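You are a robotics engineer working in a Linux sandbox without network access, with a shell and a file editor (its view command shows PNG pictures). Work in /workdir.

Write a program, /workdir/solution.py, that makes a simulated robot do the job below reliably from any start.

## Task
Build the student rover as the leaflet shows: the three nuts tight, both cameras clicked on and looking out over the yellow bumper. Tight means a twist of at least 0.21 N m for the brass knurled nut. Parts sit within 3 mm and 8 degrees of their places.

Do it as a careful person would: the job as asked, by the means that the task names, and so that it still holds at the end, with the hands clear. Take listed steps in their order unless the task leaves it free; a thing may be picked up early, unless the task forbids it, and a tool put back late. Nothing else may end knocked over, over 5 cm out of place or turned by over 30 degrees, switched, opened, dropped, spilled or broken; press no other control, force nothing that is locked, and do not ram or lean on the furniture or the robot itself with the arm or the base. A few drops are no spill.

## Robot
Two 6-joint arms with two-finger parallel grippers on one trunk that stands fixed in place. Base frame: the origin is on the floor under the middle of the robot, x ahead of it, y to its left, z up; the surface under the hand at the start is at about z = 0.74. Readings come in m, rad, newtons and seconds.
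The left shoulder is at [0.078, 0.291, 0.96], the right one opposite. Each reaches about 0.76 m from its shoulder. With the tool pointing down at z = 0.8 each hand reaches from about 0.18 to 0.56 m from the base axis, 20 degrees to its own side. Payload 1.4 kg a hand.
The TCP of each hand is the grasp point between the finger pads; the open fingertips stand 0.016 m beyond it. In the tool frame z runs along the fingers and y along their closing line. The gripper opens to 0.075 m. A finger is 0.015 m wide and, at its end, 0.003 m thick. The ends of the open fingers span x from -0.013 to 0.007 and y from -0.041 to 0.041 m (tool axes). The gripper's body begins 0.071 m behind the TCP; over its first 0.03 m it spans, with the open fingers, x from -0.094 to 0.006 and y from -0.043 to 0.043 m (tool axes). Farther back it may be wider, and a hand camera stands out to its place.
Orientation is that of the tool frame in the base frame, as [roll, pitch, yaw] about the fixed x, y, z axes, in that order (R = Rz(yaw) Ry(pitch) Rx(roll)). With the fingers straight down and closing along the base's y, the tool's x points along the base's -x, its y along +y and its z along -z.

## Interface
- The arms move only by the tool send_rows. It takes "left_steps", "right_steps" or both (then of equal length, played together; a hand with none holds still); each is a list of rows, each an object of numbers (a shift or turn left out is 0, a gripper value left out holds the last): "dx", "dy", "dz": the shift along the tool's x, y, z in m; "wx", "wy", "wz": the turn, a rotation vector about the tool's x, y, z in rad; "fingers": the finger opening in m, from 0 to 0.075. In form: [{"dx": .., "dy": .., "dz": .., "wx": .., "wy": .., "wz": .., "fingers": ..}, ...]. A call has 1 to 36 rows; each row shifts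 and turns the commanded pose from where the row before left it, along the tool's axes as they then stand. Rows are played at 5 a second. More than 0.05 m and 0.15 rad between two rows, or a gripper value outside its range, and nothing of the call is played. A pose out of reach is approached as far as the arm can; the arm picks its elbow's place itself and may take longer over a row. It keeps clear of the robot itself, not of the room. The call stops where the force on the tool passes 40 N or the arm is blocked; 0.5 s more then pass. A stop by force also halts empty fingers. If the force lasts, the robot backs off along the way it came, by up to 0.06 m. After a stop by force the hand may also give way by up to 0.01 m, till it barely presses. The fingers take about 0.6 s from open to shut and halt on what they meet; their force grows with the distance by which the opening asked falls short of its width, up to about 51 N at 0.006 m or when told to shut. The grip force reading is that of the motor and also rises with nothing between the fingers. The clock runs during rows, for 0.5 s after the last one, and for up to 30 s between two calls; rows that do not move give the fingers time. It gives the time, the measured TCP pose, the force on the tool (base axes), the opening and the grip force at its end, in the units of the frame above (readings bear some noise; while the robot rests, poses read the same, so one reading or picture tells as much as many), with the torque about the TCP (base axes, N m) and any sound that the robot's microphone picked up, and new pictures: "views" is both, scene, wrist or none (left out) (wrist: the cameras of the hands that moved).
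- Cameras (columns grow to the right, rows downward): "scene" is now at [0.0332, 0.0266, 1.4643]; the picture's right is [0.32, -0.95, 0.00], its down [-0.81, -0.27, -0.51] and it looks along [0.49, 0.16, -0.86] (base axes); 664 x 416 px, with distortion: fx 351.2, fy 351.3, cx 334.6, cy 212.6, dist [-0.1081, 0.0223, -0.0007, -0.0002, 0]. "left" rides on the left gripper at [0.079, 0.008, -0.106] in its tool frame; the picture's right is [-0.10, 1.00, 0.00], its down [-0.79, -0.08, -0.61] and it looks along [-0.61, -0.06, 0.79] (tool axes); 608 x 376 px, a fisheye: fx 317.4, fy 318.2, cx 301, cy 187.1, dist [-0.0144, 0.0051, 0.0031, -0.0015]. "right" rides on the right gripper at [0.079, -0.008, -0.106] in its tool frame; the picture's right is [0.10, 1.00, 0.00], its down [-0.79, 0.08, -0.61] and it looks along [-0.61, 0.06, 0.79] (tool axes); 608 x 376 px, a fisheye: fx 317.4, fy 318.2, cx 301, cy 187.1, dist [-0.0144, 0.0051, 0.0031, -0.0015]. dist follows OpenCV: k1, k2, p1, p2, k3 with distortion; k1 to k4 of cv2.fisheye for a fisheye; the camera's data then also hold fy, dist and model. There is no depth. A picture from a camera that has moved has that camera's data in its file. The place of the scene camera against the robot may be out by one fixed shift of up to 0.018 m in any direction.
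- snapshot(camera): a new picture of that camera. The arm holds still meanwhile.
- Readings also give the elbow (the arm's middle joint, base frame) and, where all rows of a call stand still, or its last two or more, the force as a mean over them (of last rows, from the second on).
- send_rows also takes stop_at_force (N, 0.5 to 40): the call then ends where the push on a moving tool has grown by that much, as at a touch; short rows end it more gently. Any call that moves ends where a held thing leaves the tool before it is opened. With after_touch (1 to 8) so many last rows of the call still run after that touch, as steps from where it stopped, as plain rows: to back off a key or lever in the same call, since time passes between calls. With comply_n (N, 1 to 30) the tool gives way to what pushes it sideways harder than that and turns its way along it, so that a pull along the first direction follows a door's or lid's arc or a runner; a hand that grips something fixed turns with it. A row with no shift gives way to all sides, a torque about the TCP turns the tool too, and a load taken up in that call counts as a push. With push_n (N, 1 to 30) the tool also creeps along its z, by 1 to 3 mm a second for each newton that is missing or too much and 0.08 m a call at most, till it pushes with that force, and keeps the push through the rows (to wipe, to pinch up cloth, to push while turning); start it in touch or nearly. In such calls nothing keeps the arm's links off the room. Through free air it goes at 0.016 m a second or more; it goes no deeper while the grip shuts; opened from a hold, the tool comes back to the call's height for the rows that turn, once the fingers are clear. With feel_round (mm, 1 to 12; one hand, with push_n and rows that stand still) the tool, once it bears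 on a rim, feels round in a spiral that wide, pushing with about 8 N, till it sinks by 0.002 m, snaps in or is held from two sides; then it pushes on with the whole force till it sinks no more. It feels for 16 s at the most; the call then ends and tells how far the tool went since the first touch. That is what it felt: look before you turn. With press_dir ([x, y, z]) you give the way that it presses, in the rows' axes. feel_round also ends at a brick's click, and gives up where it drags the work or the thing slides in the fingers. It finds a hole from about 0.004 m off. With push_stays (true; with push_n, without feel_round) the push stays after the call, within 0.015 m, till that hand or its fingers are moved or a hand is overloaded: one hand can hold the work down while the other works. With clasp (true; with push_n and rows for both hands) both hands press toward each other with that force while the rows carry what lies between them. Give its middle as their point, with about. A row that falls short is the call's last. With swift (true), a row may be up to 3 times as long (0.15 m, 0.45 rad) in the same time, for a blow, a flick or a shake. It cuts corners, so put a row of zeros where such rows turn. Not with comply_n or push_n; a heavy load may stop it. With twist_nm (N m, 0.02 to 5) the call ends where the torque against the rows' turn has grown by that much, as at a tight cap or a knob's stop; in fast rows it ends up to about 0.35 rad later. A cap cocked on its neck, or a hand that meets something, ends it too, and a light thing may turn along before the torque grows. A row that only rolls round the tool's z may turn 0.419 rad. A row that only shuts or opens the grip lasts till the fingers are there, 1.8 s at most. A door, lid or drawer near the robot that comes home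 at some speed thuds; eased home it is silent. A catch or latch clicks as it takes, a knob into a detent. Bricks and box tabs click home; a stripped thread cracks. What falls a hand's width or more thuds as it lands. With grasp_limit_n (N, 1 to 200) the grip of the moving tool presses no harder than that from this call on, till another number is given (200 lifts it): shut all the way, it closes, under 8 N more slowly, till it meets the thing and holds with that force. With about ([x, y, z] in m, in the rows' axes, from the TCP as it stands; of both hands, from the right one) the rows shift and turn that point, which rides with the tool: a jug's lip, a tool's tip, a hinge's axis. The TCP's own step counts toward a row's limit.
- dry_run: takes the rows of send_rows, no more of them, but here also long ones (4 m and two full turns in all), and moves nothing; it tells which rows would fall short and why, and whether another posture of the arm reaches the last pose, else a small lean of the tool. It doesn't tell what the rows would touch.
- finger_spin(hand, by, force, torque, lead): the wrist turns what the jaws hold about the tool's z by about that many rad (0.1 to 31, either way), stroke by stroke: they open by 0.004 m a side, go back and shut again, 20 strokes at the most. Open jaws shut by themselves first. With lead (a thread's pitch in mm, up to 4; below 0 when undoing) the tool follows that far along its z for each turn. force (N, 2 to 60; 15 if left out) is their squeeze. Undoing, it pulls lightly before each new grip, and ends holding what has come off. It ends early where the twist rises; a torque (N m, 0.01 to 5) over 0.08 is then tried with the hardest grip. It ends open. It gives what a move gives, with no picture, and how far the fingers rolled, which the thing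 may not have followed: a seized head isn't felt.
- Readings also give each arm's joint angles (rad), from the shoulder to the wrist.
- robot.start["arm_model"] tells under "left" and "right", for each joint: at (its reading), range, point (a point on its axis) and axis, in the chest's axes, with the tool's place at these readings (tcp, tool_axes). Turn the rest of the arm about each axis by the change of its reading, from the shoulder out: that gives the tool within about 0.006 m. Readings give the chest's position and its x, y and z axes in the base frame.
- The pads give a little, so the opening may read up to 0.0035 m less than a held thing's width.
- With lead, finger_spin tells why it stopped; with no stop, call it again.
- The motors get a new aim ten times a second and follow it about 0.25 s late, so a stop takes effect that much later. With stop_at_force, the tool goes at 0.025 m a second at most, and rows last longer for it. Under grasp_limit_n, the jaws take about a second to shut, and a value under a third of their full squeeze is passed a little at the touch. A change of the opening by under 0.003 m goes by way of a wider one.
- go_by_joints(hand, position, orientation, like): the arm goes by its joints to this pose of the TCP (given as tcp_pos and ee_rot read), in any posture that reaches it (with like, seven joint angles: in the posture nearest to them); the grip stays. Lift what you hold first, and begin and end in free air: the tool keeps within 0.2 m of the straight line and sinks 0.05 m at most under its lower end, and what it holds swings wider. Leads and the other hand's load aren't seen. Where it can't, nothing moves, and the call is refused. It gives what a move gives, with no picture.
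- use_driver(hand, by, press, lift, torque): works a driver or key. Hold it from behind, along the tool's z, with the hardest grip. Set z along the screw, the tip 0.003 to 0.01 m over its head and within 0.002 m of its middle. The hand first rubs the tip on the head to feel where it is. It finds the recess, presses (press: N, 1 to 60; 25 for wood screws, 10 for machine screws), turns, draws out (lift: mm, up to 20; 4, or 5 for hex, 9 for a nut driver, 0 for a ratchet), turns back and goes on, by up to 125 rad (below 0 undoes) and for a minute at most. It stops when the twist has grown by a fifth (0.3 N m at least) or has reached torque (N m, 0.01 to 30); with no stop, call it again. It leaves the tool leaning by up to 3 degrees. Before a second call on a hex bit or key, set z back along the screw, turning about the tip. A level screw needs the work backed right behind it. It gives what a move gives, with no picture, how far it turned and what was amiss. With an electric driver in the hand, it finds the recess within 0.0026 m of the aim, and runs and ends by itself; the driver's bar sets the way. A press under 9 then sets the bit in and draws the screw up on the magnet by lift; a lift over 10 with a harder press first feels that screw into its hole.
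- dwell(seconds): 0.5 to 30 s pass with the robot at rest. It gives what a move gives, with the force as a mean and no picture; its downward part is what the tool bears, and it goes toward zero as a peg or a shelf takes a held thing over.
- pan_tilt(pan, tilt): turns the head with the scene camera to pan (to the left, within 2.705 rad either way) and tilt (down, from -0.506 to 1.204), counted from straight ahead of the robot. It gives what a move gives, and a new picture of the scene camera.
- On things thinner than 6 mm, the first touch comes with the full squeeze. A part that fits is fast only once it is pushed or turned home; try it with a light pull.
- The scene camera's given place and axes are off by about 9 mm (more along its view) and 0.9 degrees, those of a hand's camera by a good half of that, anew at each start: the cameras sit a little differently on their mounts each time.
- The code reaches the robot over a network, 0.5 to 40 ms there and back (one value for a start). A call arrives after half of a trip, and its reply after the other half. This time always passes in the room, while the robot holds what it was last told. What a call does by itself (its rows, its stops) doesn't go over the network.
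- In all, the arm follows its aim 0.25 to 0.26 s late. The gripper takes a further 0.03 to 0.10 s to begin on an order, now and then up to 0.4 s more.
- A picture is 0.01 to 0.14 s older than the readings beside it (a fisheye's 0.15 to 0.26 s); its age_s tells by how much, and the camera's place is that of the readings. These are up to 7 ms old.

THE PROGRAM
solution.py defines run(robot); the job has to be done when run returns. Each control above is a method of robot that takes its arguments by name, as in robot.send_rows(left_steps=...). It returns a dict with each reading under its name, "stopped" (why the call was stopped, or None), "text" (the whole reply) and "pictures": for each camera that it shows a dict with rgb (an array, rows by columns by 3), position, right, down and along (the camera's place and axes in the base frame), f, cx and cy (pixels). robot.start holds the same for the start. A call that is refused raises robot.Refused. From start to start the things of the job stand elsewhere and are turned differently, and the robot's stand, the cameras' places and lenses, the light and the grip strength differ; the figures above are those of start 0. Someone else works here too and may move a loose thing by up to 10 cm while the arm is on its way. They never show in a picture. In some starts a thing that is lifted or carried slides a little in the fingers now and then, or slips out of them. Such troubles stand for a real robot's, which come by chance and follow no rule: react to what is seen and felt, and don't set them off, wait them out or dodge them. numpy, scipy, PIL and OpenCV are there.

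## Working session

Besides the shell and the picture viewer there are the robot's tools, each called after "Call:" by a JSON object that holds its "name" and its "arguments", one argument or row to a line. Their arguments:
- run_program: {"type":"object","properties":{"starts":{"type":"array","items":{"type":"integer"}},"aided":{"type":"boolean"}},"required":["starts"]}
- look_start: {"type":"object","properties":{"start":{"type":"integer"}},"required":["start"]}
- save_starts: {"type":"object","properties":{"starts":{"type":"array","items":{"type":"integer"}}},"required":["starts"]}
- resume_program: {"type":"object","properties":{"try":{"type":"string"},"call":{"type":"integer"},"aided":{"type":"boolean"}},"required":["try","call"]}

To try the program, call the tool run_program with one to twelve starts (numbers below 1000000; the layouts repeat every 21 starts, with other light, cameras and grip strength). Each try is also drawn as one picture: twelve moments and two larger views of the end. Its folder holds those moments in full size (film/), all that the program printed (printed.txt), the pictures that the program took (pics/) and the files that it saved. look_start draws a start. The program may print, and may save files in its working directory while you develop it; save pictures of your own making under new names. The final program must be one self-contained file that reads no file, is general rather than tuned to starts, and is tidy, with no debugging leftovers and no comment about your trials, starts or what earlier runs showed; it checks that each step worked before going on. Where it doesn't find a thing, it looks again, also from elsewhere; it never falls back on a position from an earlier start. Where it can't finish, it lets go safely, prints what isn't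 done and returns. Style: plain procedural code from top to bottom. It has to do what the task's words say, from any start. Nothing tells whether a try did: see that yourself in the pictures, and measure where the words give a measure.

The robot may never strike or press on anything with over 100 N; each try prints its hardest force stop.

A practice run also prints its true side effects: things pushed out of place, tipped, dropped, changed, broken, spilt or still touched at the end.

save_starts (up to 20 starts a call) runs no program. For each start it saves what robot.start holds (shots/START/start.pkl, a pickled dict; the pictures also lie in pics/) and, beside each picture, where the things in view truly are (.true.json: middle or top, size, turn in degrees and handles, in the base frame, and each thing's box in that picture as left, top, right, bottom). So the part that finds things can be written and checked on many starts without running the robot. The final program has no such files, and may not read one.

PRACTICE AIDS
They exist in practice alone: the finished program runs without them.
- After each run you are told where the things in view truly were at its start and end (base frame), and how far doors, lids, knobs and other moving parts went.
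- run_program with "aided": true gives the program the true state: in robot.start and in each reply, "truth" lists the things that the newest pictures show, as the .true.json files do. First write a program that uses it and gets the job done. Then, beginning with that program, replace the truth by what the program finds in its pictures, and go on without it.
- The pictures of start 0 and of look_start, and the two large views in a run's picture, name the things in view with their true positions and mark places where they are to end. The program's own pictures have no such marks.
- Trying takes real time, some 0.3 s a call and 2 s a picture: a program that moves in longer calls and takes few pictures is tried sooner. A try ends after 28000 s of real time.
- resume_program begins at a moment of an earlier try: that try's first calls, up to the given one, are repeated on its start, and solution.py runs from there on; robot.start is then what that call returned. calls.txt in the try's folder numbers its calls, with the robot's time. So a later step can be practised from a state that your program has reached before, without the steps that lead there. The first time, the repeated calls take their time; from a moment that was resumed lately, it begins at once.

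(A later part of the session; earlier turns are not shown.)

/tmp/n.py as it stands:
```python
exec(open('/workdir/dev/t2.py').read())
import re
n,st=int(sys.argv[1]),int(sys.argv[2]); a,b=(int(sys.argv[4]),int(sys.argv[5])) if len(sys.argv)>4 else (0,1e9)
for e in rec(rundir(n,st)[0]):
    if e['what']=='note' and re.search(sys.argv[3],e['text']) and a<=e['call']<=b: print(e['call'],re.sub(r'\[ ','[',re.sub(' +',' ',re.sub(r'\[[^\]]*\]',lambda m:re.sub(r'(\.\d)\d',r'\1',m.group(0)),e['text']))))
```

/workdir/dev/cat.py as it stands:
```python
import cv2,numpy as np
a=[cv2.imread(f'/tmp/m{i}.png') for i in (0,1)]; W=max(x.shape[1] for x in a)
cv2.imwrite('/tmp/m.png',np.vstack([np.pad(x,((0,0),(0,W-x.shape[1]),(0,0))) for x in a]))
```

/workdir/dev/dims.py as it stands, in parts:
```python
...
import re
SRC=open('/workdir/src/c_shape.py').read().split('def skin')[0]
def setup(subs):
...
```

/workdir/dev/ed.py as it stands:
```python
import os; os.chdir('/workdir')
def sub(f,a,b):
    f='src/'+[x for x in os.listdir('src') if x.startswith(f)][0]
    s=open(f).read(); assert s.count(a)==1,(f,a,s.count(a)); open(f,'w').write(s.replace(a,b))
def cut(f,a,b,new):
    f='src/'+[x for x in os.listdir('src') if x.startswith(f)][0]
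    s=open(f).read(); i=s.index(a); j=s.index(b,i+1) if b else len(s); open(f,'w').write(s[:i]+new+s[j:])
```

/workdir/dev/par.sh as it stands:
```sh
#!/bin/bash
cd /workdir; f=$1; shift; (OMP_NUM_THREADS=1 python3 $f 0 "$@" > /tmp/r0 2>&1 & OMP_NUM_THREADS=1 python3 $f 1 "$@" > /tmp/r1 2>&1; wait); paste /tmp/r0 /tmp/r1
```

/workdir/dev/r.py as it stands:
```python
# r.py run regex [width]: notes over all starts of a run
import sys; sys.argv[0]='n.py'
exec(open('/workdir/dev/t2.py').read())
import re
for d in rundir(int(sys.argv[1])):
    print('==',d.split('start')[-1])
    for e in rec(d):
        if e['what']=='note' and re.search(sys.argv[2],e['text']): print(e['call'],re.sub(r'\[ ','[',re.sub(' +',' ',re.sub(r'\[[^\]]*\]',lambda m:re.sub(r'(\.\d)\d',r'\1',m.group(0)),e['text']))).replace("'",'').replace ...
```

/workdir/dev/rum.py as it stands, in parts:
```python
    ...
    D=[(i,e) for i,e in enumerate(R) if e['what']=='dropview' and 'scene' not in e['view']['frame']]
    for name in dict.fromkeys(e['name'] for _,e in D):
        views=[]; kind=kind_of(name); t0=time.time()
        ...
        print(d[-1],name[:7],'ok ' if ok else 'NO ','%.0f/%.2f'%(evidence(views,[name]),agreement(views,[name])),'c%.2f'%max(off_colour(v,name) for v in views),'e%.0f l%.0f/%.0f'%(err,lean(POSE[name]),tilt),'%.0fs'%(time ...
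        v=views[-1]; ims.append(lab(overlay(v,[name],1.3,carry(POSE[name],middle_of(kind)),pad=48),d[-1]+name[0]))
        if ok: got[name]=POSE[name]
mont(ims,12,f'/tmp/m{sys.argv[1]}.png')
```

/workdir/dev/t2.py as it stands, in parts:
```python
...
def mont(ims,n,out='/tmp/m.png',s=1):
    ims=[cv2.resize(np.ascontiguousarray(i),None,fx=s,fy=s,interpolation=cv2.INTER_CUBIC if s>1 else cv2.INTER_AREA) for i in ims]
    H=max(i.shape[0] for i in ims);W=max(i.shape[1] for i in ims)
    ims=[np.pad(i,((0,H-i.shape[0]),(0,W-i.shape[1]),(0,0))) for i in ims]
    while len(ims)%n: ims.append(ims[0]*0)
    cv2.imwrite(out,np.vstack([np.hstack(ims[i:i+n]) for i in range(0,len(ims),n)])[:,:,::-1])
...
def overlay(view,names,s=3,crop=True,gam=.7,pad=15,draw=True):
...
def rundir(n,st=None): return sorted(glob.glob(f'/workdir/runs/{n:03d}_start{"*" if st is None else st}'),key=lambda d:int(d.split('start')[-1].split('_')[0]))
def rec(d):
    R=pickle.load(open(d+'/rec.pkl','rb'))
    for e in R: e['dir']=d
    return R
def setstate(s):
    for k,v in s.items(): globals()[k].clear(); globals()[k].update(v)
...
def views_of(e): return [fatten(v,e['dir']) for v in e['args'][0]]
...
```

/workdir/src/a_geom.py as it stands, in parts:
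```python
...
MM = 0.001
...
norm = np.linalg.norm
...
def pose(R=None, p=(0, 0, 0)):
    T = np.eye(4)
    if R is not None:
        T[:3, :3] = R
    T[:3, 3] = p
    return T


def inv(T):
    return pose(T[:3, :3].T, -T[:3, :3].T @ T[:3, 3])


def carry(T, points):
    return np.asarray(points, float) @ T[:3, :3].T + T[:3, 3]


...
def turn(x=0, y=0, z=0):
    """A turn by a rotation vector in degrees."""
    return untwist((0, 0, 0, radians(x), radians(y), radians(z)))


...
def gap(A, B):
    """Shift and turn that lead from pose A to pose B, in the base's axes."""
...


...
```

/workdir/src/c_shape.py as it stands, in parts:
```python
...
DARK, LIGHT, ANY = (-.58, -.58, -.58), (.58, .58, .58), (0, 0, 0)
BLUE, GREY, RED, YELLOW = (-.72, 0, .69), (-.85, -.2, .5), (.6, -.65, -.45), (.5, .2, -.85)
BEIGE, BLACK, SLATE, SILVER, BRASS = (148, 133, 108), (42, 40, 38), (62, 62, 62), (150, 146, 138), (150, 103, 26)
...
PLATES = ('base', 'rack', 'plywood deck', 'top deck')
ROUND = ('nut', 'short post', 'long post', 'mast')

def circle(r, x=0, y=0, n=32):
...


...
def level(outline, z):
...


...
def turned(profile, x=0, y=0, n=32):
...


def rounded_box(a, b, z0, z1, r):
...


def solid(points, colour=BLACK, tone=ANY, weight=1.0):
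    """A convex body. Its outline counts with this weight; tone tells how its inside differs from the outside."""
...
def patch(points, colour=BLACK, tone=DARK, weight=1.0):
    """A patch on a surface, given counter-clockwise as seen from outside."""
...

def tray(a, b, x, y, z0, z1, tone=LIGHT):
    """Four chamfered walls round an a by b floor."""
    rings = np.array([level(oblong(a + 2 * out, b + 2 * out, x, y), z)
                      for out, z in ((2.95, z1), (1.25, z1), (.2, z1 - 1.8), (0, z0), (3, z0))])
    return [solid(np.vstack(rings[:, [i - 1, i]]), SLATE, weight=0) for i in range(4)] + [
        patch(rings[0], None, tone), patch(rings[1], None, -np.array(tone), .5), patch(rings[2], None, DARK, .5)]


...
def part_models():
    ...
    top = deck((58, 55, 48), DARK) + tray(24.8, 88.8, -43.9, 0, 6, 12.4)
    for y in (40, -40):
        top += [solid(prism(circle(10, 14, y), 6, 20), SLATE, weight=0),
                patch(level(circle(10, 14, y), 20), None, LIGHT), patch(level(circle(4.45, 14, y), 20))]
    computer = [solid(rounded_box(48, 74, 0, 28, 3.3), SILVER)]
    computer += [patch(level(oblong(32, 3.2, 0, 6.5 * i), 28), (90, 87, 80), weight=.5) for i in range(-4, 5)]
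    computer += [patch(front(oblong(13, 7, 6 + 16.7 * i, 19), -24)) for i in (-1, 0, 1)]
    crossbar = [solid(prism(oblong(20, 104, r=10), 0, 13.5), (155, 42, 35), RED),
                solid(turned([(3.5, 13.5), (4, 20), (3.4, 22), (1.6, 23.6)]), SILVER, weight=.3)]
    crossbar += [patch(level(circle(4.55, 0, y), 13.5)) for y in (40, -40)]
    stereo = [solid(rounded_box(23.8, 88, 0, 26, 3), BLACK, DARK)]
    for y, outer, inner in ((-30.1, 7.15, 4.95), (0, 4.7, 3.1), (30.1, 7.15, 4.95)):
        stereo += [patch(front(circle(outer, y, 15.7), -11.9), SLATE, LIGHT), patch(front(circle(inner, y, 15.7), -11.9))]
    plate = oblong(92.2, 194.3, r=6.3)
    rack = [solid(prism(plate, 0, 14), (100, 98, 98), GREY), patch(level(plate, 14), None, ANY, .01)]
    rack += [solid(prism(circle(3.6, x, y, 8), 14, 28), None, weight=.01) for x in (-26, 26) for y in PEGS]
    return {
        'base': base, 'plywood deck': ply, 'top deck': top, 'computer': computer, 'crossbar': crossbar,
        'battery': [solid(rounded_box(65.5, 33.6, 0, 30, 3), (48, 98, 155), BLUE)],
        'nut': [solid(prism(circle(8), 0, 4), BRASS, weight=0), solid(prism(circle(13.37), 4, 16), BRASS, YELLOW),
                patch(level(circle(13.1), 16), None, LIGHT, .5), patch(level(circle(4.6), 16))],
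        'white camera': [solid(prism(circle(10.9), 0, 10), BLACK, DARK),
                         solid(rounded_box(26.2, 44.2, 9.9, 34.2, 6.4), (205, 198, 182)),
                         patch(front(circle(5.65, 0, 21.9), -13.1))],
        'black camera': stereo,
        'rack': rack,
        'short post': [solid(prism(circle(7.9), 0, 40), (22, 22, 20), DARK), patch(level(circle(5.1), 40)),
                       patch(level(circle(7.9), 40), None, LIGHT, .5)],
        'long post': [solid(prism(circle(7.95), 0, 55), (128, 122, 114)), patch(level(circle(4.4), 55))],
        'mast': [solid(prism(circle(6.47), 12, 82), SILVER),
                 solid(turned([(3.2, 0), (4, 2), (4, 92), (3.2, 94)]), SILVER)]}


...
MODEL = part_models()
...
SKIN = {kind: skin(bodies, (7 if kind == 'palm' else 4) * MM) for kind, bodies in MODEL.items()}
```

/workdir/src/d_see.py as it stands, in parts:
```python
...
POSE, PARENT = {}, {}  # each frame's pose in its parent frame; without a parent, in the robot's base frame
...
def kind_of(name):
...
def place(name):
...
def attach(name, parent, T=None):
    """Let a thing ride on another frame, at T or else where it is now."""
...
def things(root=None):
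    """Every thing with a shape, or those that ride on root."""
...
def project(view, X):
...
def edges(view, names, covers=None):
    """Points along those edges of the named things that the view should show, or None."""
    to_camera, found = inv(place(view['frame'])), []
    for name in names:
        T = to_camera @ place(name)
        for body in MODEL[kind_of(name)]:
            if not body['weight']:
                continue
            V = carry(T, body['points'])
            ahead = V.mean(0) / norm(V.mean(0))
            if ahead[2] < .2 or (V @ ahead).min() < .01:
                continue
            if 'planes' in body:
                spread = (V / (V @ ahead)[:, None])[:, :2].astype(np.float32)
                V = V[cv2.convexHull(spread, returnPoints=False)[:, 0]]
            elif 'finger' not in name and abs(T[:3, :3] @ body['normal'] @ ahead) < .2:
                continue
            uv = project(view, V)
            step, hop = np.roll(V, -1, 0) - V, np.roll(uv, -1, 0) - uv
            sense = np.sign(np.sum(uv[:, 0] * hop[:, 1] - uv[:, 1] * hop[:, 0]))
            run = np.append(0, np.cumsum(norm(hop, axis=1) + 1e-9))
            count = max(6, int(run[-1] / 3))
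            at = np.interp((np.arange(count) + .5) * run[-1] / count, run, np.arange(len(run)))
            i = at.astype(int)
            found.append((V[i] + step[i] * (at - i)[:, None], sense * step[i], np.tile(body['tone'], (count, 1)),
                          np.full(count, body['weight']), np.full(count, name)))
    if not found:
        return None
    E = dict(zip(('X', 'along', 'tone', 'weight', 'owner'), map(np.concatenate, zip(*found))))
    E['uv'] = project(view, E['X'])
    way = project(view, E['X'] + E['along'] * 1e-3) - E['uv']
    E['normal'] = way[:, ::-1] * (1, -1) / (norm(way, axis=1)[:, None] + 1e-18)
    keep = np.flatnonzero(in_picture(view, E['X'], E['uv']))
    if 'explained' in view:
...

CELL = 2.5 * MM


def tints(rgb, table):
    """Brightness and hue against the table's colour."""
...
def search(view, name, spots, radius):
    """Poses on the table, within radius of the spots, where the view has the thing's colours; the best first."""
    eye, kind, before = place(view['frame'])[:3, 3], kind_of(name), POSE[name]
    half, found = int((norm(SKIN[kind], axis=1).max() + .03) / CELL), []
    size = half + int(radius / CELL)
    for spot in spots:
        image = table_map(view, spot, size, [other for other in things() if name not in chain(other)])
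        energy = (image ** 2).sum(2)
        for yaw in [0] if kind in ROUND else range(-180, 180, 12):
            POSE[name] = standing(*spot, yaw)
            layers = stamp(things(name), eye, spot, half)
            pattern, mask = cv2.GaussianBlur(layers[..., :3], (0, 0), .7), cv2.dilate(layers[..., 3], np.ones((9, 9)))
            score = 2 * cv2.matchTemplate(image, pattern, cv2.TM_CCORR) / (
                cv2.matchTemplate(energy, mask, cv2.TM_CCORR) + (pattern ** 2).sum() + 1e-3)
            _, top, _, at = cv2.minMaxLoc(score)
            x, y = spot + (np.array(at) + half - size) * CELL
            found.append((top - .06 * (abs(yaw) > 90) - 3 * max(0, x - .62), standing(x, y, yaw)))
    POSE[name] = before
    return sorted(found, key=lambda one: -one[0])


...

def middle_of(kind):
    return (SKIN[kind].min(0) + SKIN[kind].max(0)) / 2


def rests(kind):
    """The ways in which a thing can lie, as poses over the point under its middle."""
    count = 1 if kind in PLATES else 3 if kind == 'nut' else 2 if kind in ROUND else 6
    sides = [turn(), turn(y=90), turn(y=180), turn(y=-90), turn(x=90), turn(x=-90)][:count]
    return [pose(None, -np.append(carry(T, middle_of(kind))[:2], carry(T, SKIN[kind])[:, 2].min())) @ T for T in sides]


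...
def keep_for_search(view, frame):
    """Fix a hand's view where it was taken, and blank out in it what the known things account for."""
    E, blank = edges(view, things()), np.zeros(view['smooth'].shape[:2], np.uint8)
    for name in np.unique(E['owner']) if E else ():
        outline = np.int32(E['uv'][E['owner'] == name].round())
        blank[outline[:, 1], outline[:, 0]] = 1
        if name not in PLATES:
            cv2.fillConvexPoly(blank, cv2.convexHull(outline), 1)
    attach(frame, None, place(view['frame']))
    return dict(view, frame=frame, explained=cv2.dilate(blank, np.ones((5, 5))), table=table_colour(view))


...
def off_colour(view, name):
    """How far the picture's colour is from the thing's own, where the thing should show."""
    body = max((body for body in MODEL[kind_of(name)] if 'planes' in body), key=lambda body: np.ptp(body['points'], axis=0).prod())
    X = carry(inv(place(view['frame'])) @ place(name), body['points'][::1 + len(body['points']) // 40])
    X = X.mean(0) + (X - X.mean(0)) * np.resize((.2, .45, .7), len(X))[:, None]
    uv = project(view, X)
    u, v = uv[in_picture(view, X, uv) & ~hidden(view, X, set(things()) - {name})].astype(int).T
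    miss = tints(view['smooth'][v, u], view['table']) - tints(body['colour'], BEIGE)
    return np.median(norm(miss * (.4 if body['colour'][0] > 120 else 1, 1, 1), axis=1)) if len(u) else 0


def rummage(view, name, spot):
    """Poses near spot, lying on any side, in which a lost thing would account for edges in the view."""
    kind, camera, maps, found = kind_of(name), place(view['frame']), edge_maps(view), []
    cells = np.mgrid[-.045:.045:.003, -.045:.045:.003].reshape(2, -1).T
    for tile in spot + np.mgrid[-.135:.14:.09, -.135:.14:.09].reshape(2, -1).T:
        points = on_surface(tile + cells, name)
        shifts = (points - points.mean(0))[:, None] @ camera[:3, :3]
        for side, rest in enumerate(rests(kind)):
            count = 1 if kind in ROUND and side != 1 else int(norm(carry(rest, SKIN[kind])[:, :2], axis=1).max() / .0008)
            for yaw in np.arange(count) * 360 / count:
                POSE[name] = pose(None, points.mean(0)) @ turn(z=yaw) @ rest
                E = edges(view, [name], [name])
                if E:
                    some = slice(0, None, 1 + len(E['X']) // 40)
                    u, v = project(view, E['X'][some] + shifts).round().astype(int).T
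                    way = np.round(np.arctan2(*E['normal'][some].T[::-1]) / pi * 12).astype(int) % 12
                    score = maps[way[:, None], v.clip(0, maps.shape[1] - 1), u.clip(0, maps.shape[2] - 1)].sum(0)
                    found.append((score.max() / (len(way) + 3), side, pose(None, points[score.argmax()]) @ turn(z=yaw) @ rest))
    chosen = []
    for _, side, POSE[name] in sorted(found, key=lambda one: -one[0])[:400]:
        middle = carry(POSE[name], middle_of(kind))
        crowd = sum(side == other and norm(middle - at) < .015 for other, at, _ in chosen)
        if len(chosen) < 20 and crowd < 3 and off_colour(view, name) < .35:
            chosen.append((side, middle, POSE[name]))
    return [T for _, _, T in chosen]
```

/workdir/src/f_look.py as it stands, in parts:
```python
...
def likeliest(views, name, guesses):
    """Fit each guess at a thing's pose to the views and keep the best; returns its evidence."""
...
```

View /tmp/m.png

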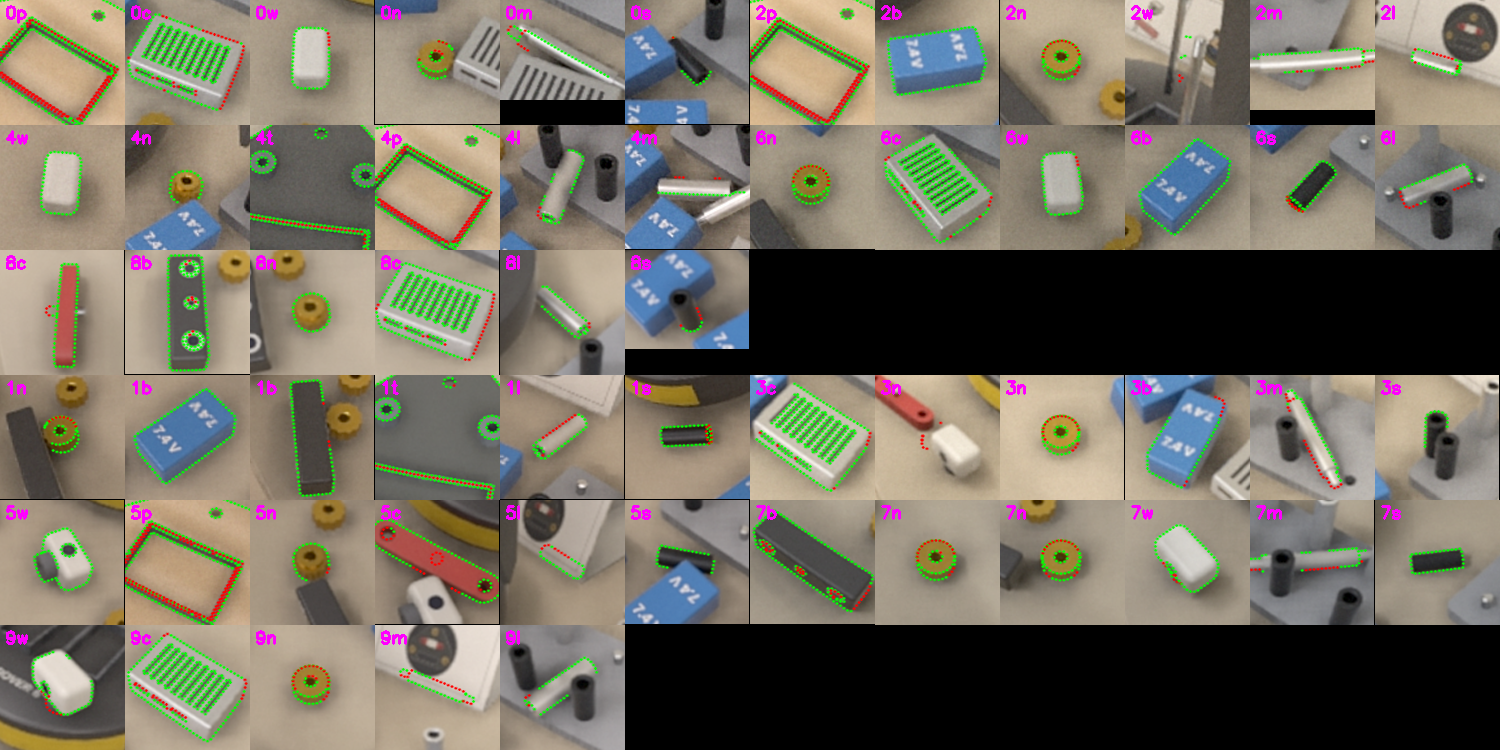

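```bash
cd /workdir && python3 - <<'E'
exec(open('dev/ed.py').read())
sub('c',"def tray(",'''def underneath(r, y=0, tone=DARK):
    """A round patch on the underside."""
    return telling(patch(level(circle(r, 0, y), 0), None, tone, 0), 1)


def telling(body, weight):
    """Give a body another weight for telling which way up a fallen part lies."""
    return dict(body, telling=weight)


def tray(''')
sub('c',"""                solid(turned([(3.5, 13.5), (4, 20), (3.4, 22), (1.6, 23.6)]), SILVER, weight=.3)]
    crossbar += [patch(level(circle(4.55, 0, y), 13.5)) for y in (40, -40)]
""","""                telling(solid(turned([(3.5, 13.5), (4, 20), (3.4, 22), (1.6, 23.6)]), SILVER, weight=.3), 2)]
    crossbar += [body for y in (40, -40) for body in (patch(level(circle(4.55, 0, y), 13.5)), underneath(4.55, y))]
    battery = [solid(rounded_box(65.5, 33.6, 0, 30, 3), (48, 98, 155), BLUE)]
    for side, (a, b) in itertools.product((1, -1), ((7.7, 10.1), (-1, -1), (-6.7, -8.4), (-11, -9.2))):
        letter = np.array([(-12.4, a - .7), (-12.4, a + .7), (-19, b + .7), (-19, b - .7)]) * side
        battery.append(telling(patch(level(letter, 30), None, LIGHT, 0), 1))
""")
cut('c',"        'battery': [solid","        'nut'","        'battery': battery,\n")
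sub('c',"patch(level(circle(4.6), 16))],","patch(level(circle(4.6), 16)),\n                underneath(4.6), underneath(8, 0, ANY)],")
sub('c',"None, LIGHT, .5)],\n        'long post'","None, LIGHT, .5), underneath(5.1)],\n        'long post'")
sub('c',"patch(level(circle(4.4), 55))],","patch(level(circle(4.4), 55)),\n                      underneath(4.4)],")
sub('d',"""            if not body['weight']:
                continue
""","""            weight = body.get('telling', body['weight']) if 'explained' in view else body['weight']
            if not weight:
                continue
""")
sub('d',"np.full(count, body['weight'])","np.full(count, weight)")
cut('d',"    count = 1 if kind in PLATES","    return [pose(None, -np",'''    sides = [turn(), turn(y=90), turn(y=180), turn(y=-90), turn(x=90), turn(x=-90)]
    sides = sides[:2] + [turn(y=75)] if kind in STICKS else sides[:1 if kind in PLATES else 3 if kind == 'nut' else 6]
''')
sub('c',"ROUND = ('nut', 'short post', 'long post', 'mast')","STICKS = ('short post', 'long post', 'mast')\nROUND = STICKS + ('nut',)")
sub('d',"count = 1 if kind in ROUND and side != 1 else","count = 1 if kind in ROUND and abs(rest[2, 2]) > .9 else")
cut('d',"    E, blank = edges(view, things())","    attach(frame",'''    blank, E = np.zeros(view['smooth'].shape[:2], np.uint8), edges(view, things())
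    if E:
        blank[tuple(E['uv'][:, ::-1].round().astype(int).T)] = 1
    for name in things():
        X = carry(inv(place(view['frame'])) @ place(name), SKIN[kind_of(name)])
        X = X[X[:, 2] > .5 * norm(X, axis=1)]
        if len(X) and name not in PLATES and 'stalk' not in name:
            cv2.fillConvexPoly(blank, cv2.convexHull(np.int32(project(view, X).round())), 1)
''')
sub('d',"""    miss = tints(view['smooth'][v, u], view['table']) - tints(body['colour'], BEIGE)
""","""    own = tints(body['colour'], BEIGE)
    miss = (tints(view['smooth'][v, u], view['table']) - own) / (1 + norm(own[1:]))
""")
sub('d',"crowd < 3 and off_colour(view, name) < .35","crowd < 3 and middle[0] < FAR + .035 and off_colour(view, name) < .33")
sub('d',"x - .62)","x - FAR)")
sub('d',"CELL = 2.5 * MM","CELL = 2.5 * MM\nFAR = 0.62  # beyond this x, the table is hardly within reach")
E
sed -i "s/    for name in dict.fromkeys(e\['name'\] for _,e in D):/    G=pickle.load(open(f'\/tmp\/got{d[-1]}','rb')) if len(sys.argv)>2 else {}\n&\n        if len(sys.argv)>2 and not any(k in name for k in sys.argv[2].split(',')):\n            if name in G: got[name]=G[name]\n            continue/; s/^mont(ims,12/    if len(sys.argv)==2: pickle.dump(got,open(f'\/tmp\/got{d[-1]}','wb'))\n&/; s/^        v=views\[-1\]; ims.append/        v=views[-1]; kind not in ('computer','plywood deck','top deck','white camera','black camera') and ims.append/" dev/rum.py; dev/par.sh dev/rum.py >/dev/null; cat /tmp/r0 /tmp/r1 | grep -E 'batt|cross|mast|po|nut|short|Err|File' | paste - - -; python3 dev/cat.py; python3 dev/r.py 20 'inspect' | grep -v == | cut -c5- | paste - -
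```

```text
0 nut#1 ok  15/0.60 c0.15 e164 l1/0 4s	0 mast#0 ok  25/0.59 c0.15 e14 l82/90 8s	0 short p ok  11/0.75 c0.22 e2 l80/90 5s
2 battery ok  88/0.74 c0.04 e2 l0/0 17s	2 nut#0 ok  30/0.64 c0.18 e2 l1/0 4s	2 mast#0 ok  23/0.60 c0.15 e3 l90/90 9s
2 long po NO  0/0.00 c0.00 e263 l89/90 6s	4 nut#0 ok  24/0.63 c0.14 e999 l178/0 4s	4 long po ok  27/0.74 c0.07 e2 l91/90 5s
4 mast#0 ok  17/0.56 c0.34 e207 l85/107 8s	6 nut#0 ok  29/0.64 c0.16 e999 l1/0 4s	6 battery ok  88/0.74 c0.07 e2 l0/0 17s
6 short p ok  43/0.84 c0.05 e2 l89/90 5s	6 long po ok  23/0.62 c0.11 e2 l92/90 6s	8 crossba ok  48/0.75 c0.11 e9 l88/90 18s
8 nut#0 ok  19/0.53 c0.19 e999 l179/0 5s	8 long po ok  28/0.80 c0.15 e6 l89/90 5s	8 short p ok  12/0.63 c0.08 e6 l180/180 5s
1 nut#1 ok  13/0.66 c0.17 e999 l1/0 5s	1 battery ok  99/0.78 c0.03 e3 l1/0 18s	1 long po ok  30/0.70 c0.10 e4 l88/90 6s
1 short p ok  19/0.78 c0.19 e1 l91/90 5s	3 nut#1 NO  -3/0.21 c0.20 e999 l90/0 2s	3 nut#0 ok  30/0.64 c0.14 e2 l2/0 4s
3 battery ok  56/0.65 c0.08 e3 l0/0 16s	3 mast#0 ok  13/0.49 c0.12 e3 l89/90 9s	3 short p ok  22/0.74 c0.06 e3 l179/0 6s
5 nut#1 ok  12/0.48 c0.20 e999 l180/0 4s	5 crossba ok  64/0.74 c0.11 e1 l163/164 18s	5 long po NO  7/0.45 c0.10 e173 l91/0 6s
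5 short p ok  28/0.80 c0.13 e2 l90/90 5s	7 nut#0 ok  30/0.64 c0.14 e3 l1/0 4s	7 nut#1 ok  32/0.66 c0.17 e999 l1/0 5s
7 mast#0 ok  20/0.59 c0.10 e8 l90/90 8s	7 short p ok  40/0.84 c0.04 e6 l89/90 5s	9 nut#1 ok  26/0.61 c0.15 e999 l1/0 4s
9 mast#0 NO  6/0.51 c0.27 e252 l77/103 8s	9 long po ok  27/0.72 c0.06 e4 l89/90 5s	
nspect computer left camera [146.2 124.9] -1.76	inspect white camera right camera [44.6 37.2] 15.65
inspect black camera left camera [60.8 99.3] -16.5	inspect white camera left camera [51.4 43.5] 2.49
nspect computer right camera [139.6 120.2] 6.01	nspect white camera left camera [54.3 45.5 ] -31.67
nspect white camera right camera [46.2 38.0] 14.89	nspect computer right camera [158.4 135.4] 9.53
inspect white camera right camera [44.5 37.1] 16.19	nspect black camera right camera [38.5 4.1] -161.8
inspect white camera right camera [47.2 38.8] 27.99	nspect black camera right camera [60.4 83.6] -1.97
inspect computer right camera [160.6 139.2] -1.27	nspect white camera left camera [53.8 44.7] -20.12
nspect black camera right camera [-39.7 -60.3] -165.68	nspect black camera right camera [-60.4 -123.4] -166.04
nspect black camera right camera [-54.8 -180.6] -165.49	nspect computer left camera [79.7 62.5] -10.44
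```

View /tmp/m.png

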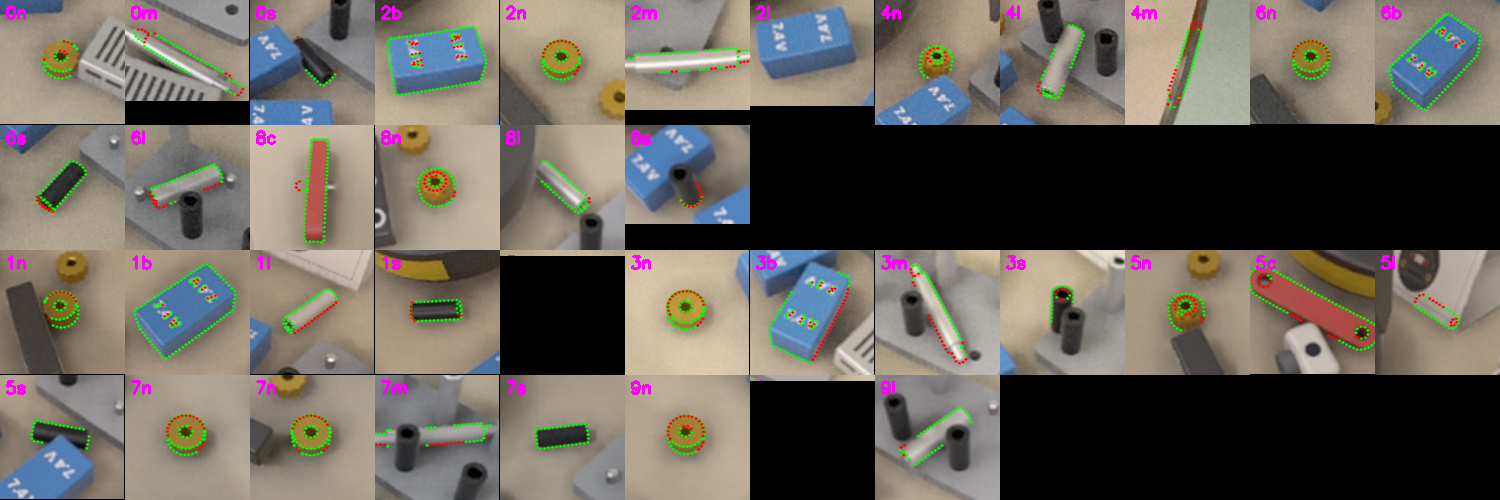

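```bash
cd /workdir && python3 - <<'E'
exec(open('dev/ed.py').read())
sub('c',"underneath(4.6), underneath(8, 0, ANY)],","underneath(4.6)],")
cut('c',"def underneath","def telling",'''def hole_below(r, y=0):
    return telling(patch(level(circle(r, 0, y), 0), None, weight=0), 1)


''')
s=open('src/c_shape.py').read(); open('src/c_shape.py','w').write(s.replace('underneath(','hole_below('))
cut('d',"def middle_of","def rests",'''def main_body(kind):
    return max((body for body in MODEL[kind] if 'planes' in body), key=lambda body: np.ptp(body['points'], axis=0).prod())


def middle_of(kind):
    return main_body(kind)['middle']


''')
sub('d',"    body = max((body for body in MODEL[kind_of(name)] if 'planes' in body), key=lambda body: np.ptp(body['points'], axis=0).prod())\n","    body = main_body(kind_of(name))\n")
E
cat > /tmp/a.py <<'E'
exec(open('/workdir/dev/t2.py').read())
ims=[]
for st in (7,9):
    d=rundir(20,st)[0]; R=rec(d)
    i=[i for i,e in enumerate(R) if e['what']=='note' and e['text'].startswith('inspect black')][0]
    e=[e for e in R[:i] if e['what']=='measure'][-1]; setstate(e['after']); v=views_of(e)[0]; n='black camera'; T=POSE[n]; c=T[:3,3]
    ims.append(overlay(v,[n],1.6,c,pad=110))
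    for G in (T,T@turn(z=180)):
        print(st,likeliest([v],n,[G]),gap(G,POSE[n])*U); ims.append(overlay(v,[n],1.6,c,pad=110))
    print([(x['text'][:60]) for x in R[i:] if x['what']=='note'][:9])
mont(ims,3)
E
python3 /tmp/a.py
```

```text
7 55.541170951271 [-2.91  5.93  3.55  4.28 -6.55  1.21]
7 12.997584311358324 [-0.57  3.13 -0.35  0.65 -0.81  0.19]
['inspect black camera right camera [38.53  4.18] -161.8', 'PLAN black camera 0.7 -5.0 24.0 -71.8 93.96', 'pick look black camera 0.84 [ 0.86  0.71 -1.    6.49 -0.9   ', 'pick look black camera 0.84 [ 0.86  1.04 -1.55  9.65 -3.51  ', 'at grip [ 0.18  0.1  -1.12  1.9  -1.09  0.34]', 'gripped 23.2 54.9 0.81 [-0.43  0.04  1.01 -2.72  8.74 -0.98]', 'insert 0.44', 'DROP black camera [306.1  -16.75 863.65]', 'TROUBLE black camera dropped on purpose']
9 -11.578240939327088 [-10.29 -14.33  -2.15   3.27  -8.73  -1.03]
9 -65.0325223017596 [-0.71 -0.17  0.08  0.91  0.15 -0.26]
['inspect black camera right camera [-39.77 -60.32] -165.68', 'inspect black camera right camera [ -60.45 -123.45] -166.04', 'inspect black camera right camera [ -54.8  -180.69] -165.49', 'TROUBLE black camera the black camera is not where it was', 'inspect computer left camera [79.7  62.56] -10.44', 'PLAN computer 1.87 35.0 48.0 -100.44 -71.88', 'pick look computer 0.86 [-2.9  -1.34 -0.14  1.44 -8.94 -3.5 ', 'pick look computer 0.81 [-2.38 -0.44 -1.24  1.55 -7.17 -2.  ', 'at grip [ 0.33 -0.02  0.02  1.4   0.82  1.65]']
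```

View /tmp/m.png

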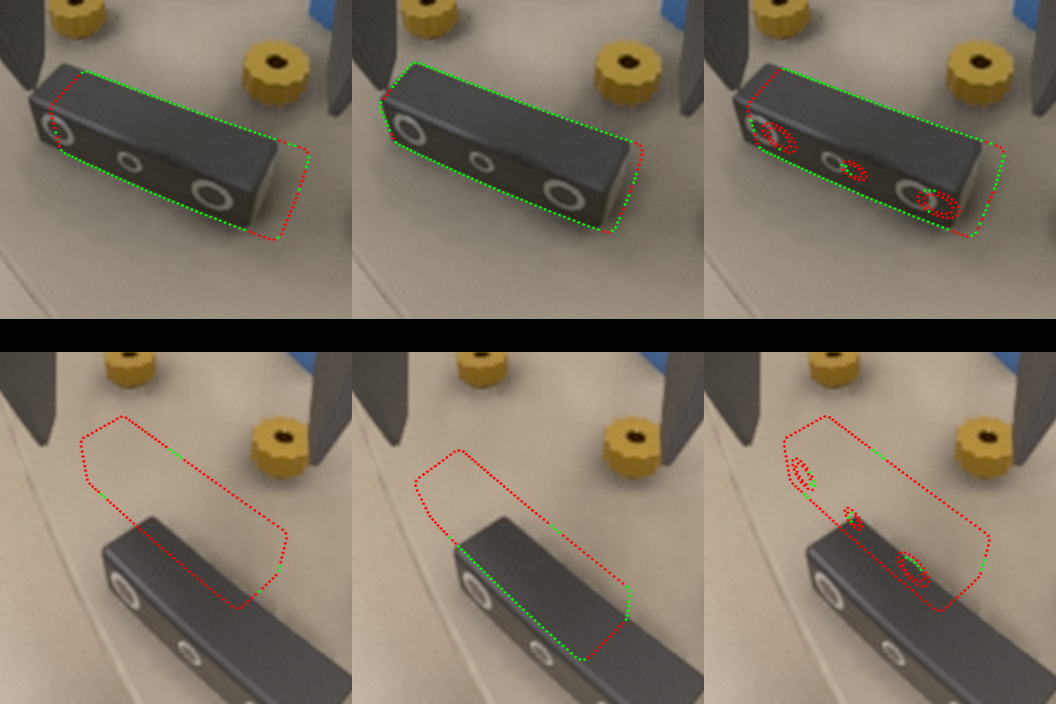

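```bash
cd /workdir; ls; wc -l src/* dev/*.py; cat mk.sh; cat src/a_geom.py src/b_arm.py
```

```text
__pycache__
dev
mk.sh
old
pics
runs
shots
solution.py
src
start0
    85 src/a_geom.py
    60 src/b_arm.py
   172 src/c_shape.py
   448 src/d_see.py
   244 src/e_move.py
   171 src/f_look.py
   109 src/g_plan.py
   369 src/h_work.py
    29 dev/armfit.py
    10 dev/c.py
    24 dev/cam.py
     3 dev/cat.py
    76 dev/dims.py
    43 dev/e2.py
    19 dev/e3.py
    26 dev/e4.py
    32 dev/e5.py
     7 dev/ed.py
    20 dev/f.py
    61 dev/hooks.py
    47 dev/kin.py
    32 dev/mv0.py
     5 dev/n.py
    11 dev/nut.py
    13 dev/p.py
    49 dev/pm.py
     8 dev/r.py
    24 dev/rum.py
    67 dev/shape.py
     6 dev/st.py
    17 dev/stats.py
    60 dev/t2.py
   119 dev/tl.py
    11 dev/tq.py
   199 dev/track.py
    14 dev/v.py
     4 dev/x1.py
     6 dev/x2.py
     4 dev/x3.py
    23 dev/x4.py
  2727 total
#!/bin/sh
# usage: mk.sh experiment
cd /workdir; cat src/*.py dev/hooks.py dev/$1.py > solution.py; python3 -m py_compile solution.py
"""Builds the student rover as its leaflet shows.

The head camera finds the parts. The hand cameras measure them by fitting models of their edges, which also
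calibrates the arms. Each part is then picked, lined up over its place by sight, put in and checked.
"""
import itertools
from math import acos, asin, atan2, cos, degrees, hypot, pi, radians, sin

import cv2
import numpy as np
from scipy.linalg import block_diag
from scipy.optimize import least_squares
from scipy.spatial import ConvexHull, cKDTree
from scipy.spatial.transform import Rotation

MM = 0.001
TABLE = 0.74
HANDS = ('left', 'right')
norm = np.linalg.norm


class Trouble(Exception):
    """A step did not work."""


# ---------------------------------------------------------------- poses

def pose(R=None, p=(0, 0, 0)):
    T = np.eye(4)
    if R is not None:
        T[:3, :3] = R
    T[:3, 3] = p
    return T


def inv(T):
    return pose(T[:3, :3].T, -T[:3, :3].T @ T[:3, 3])


def carry(T, points):
    return np.asarray(points, float) @ T[:3, :3].T + T[:3, 3]


def shift(x=0, y=0, z=0):
    """A shift in mm."""
    return pose(None, (x * MM, y * MM, z * MM))


def turn(x=0, y=0, z=0):
    """A turn by a rotation vector in degrees."""
    return untwist((0, 0, 0, radians(x), radians(y), radians(z)))


def twist(T):
    return np.concatenate([T[:3, 3], Rotation.from_matrix(T[:3, :3]).as_rotvec()])


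def untwist(x):
    return pose(cv2.Rodrigues(np.array(x[3:], float))[0], x[:3])


def gap(A, B):
    """Shift and turn that lead from pose A to pose B, in the base's axes."""
    return twist(pose(B[:3, :3] @ A[:3, :3].T, B[:3, 3] - A[:3, 3]))


def moved(T, x):
    return pose(untwist(x)[:3, :3] @ T[:3, :3], T[:3, 3] + x[:3])


def heading(T):
    return degrees(atan2(T[1, 0], T[0, 0]))


def lean(T):
    return degrees(acos(min(1, T[2, 2])))


def standing(x, y, yaw=0, z=TABLE):
    return pose(turn(z=yaw)[:3, :3], (x, y, z))


def pointing(yaw=0, pitch=0):
    """The tool pointing down, then swung forward by pitch toward the heading yaw."""
    return turn(z=yaw) @ turn(y=180 - pitch)


# ---------------------------------------------------------------- arm model

FOOT = {'left': np.array([.06, .3, .96]), 'right': np.array([.06, -.3, .96])}
LINKS = np.array([(0, 0, 0), (.02, 0, 0), (0, 0, .264), (-.06, 0, .245), (0, 0, .074), (0, 0, 0), (.044, 0, .1662)])
AXES = np.eye(3)[[2, 1, 1, 1, 0, 2]]
LOW, HIGH = np.array([-2.5, -1.53, .3, -1.53, -1.53, -2.05]), np.array([2.5, 2.05, 3.05, 1.53, 1.53, 2.05])
SAG = np.array([0, .9, 0, 13, 13, 0]) * 1e-3  # rad per N m of the arm's own weight
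STIFFNESS = np.array([80, 80, 80, 10, 10, 10])  # N m per rad by which a command leads its joint
BIAS = {hand: np.zeros(9) for hand in HANDS}  # offsets of the six joints, and of the arm's foot


def links(hand, q):
    """The tool's pose, and the place and axis of each joint."""
    R, p, places, axes = np.eye(3), FOOT[hand], [], []
    for link, axis, angle in zip(LINKS, AXES, q):
        p = p + R @ link
        places.append(p)
        axes.append(R @ axis)
        R = R @ cv2.Rodrigues(axis * angle)[0]
    return pose(R, p + R @ LINKS[6]), np.array(places), np.array(axes)


def solve(hand, T):
    """Joint angles that put the read tool at T; the elbow is stretched if T is too far."""
    x, y, z = T[:3, 3] - T[:3, :3] @ LINKS[6] - FOOT[hand]
    swing = atan2(y, x)
    R = np.array([[cos(swing), sin(swing), 0], [-sin(swing), cos(swing), 0], [0, 0, 1]]) @ T[:3, :3]
    pitch = atan2(R[0, 2], R[2, 2]) % (2 * pi)
    out, up = hypot(x, y) - LINKS[1, 0] - LINKS[4, 2] * sin(pitch), z - LINKS[4, 2] * cos(pitch)
    a, b, crank = LINKS[2, 2], hypot(*LINKS[3]), atan2(-LINKS[3, 0], LINKS[3, 2])
    bend = acos(max(-1, min(1, (out * out + up * up - a * a - b * b) / (2 * a * b))))
    shoulder = atan2(out, up) - atan2(b * sin(bend), a + b * cos(bend))
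    return np.array([swing, shoulder, bend + crank, pitch - shoulder - bend - crank,
                     -asin(max(-1, min(1, R[1, 2]))), atan2(R[1, 0], R[1, 1])])


def leeway(q):
    """How far the joints are from their ends; below zero, the pose is out of reach."""
    return min((q - LOW).min(), (HIGH - q).min())


def weight_torque(hand, q):
    T, places, axes = links(hand, q)
    middles = np.array([places[1:3].mean(0), places[2:4].mean(0), places[4], carry(T, (-.03, 0, -.1))])
    borne = (np.arange(6)[:, None] <= (1, 2, 3, 5)) * np.array([9.8, 9.8, 4.9, 8.8])
    lever = borne @ middles - borne.sum(1)[:, None] * places
    return axes[:, 1] * lever[:, 0] - axes[:, 0] * lever[:, 1]


def tool_at(hand, q):
    """Where the tool truly is at these joint readings."""
    return pose(None, BIAS[hand][6:]) @ links(hand, q + BIAS[hand][:6] + SAG * weight_torque(hand, q))[0]


def joints_for(hand, T, exact=True):
    """The joint readings at which the tool truly is at T."""
    q = solve(hand, pose(None, -BIAS[hand][6:]) @ T) - BIAS[hand][:6]
    return q - SAG * weight_torque(hand, q - SAG * weight_torque(hand, q)) if exact else q
```

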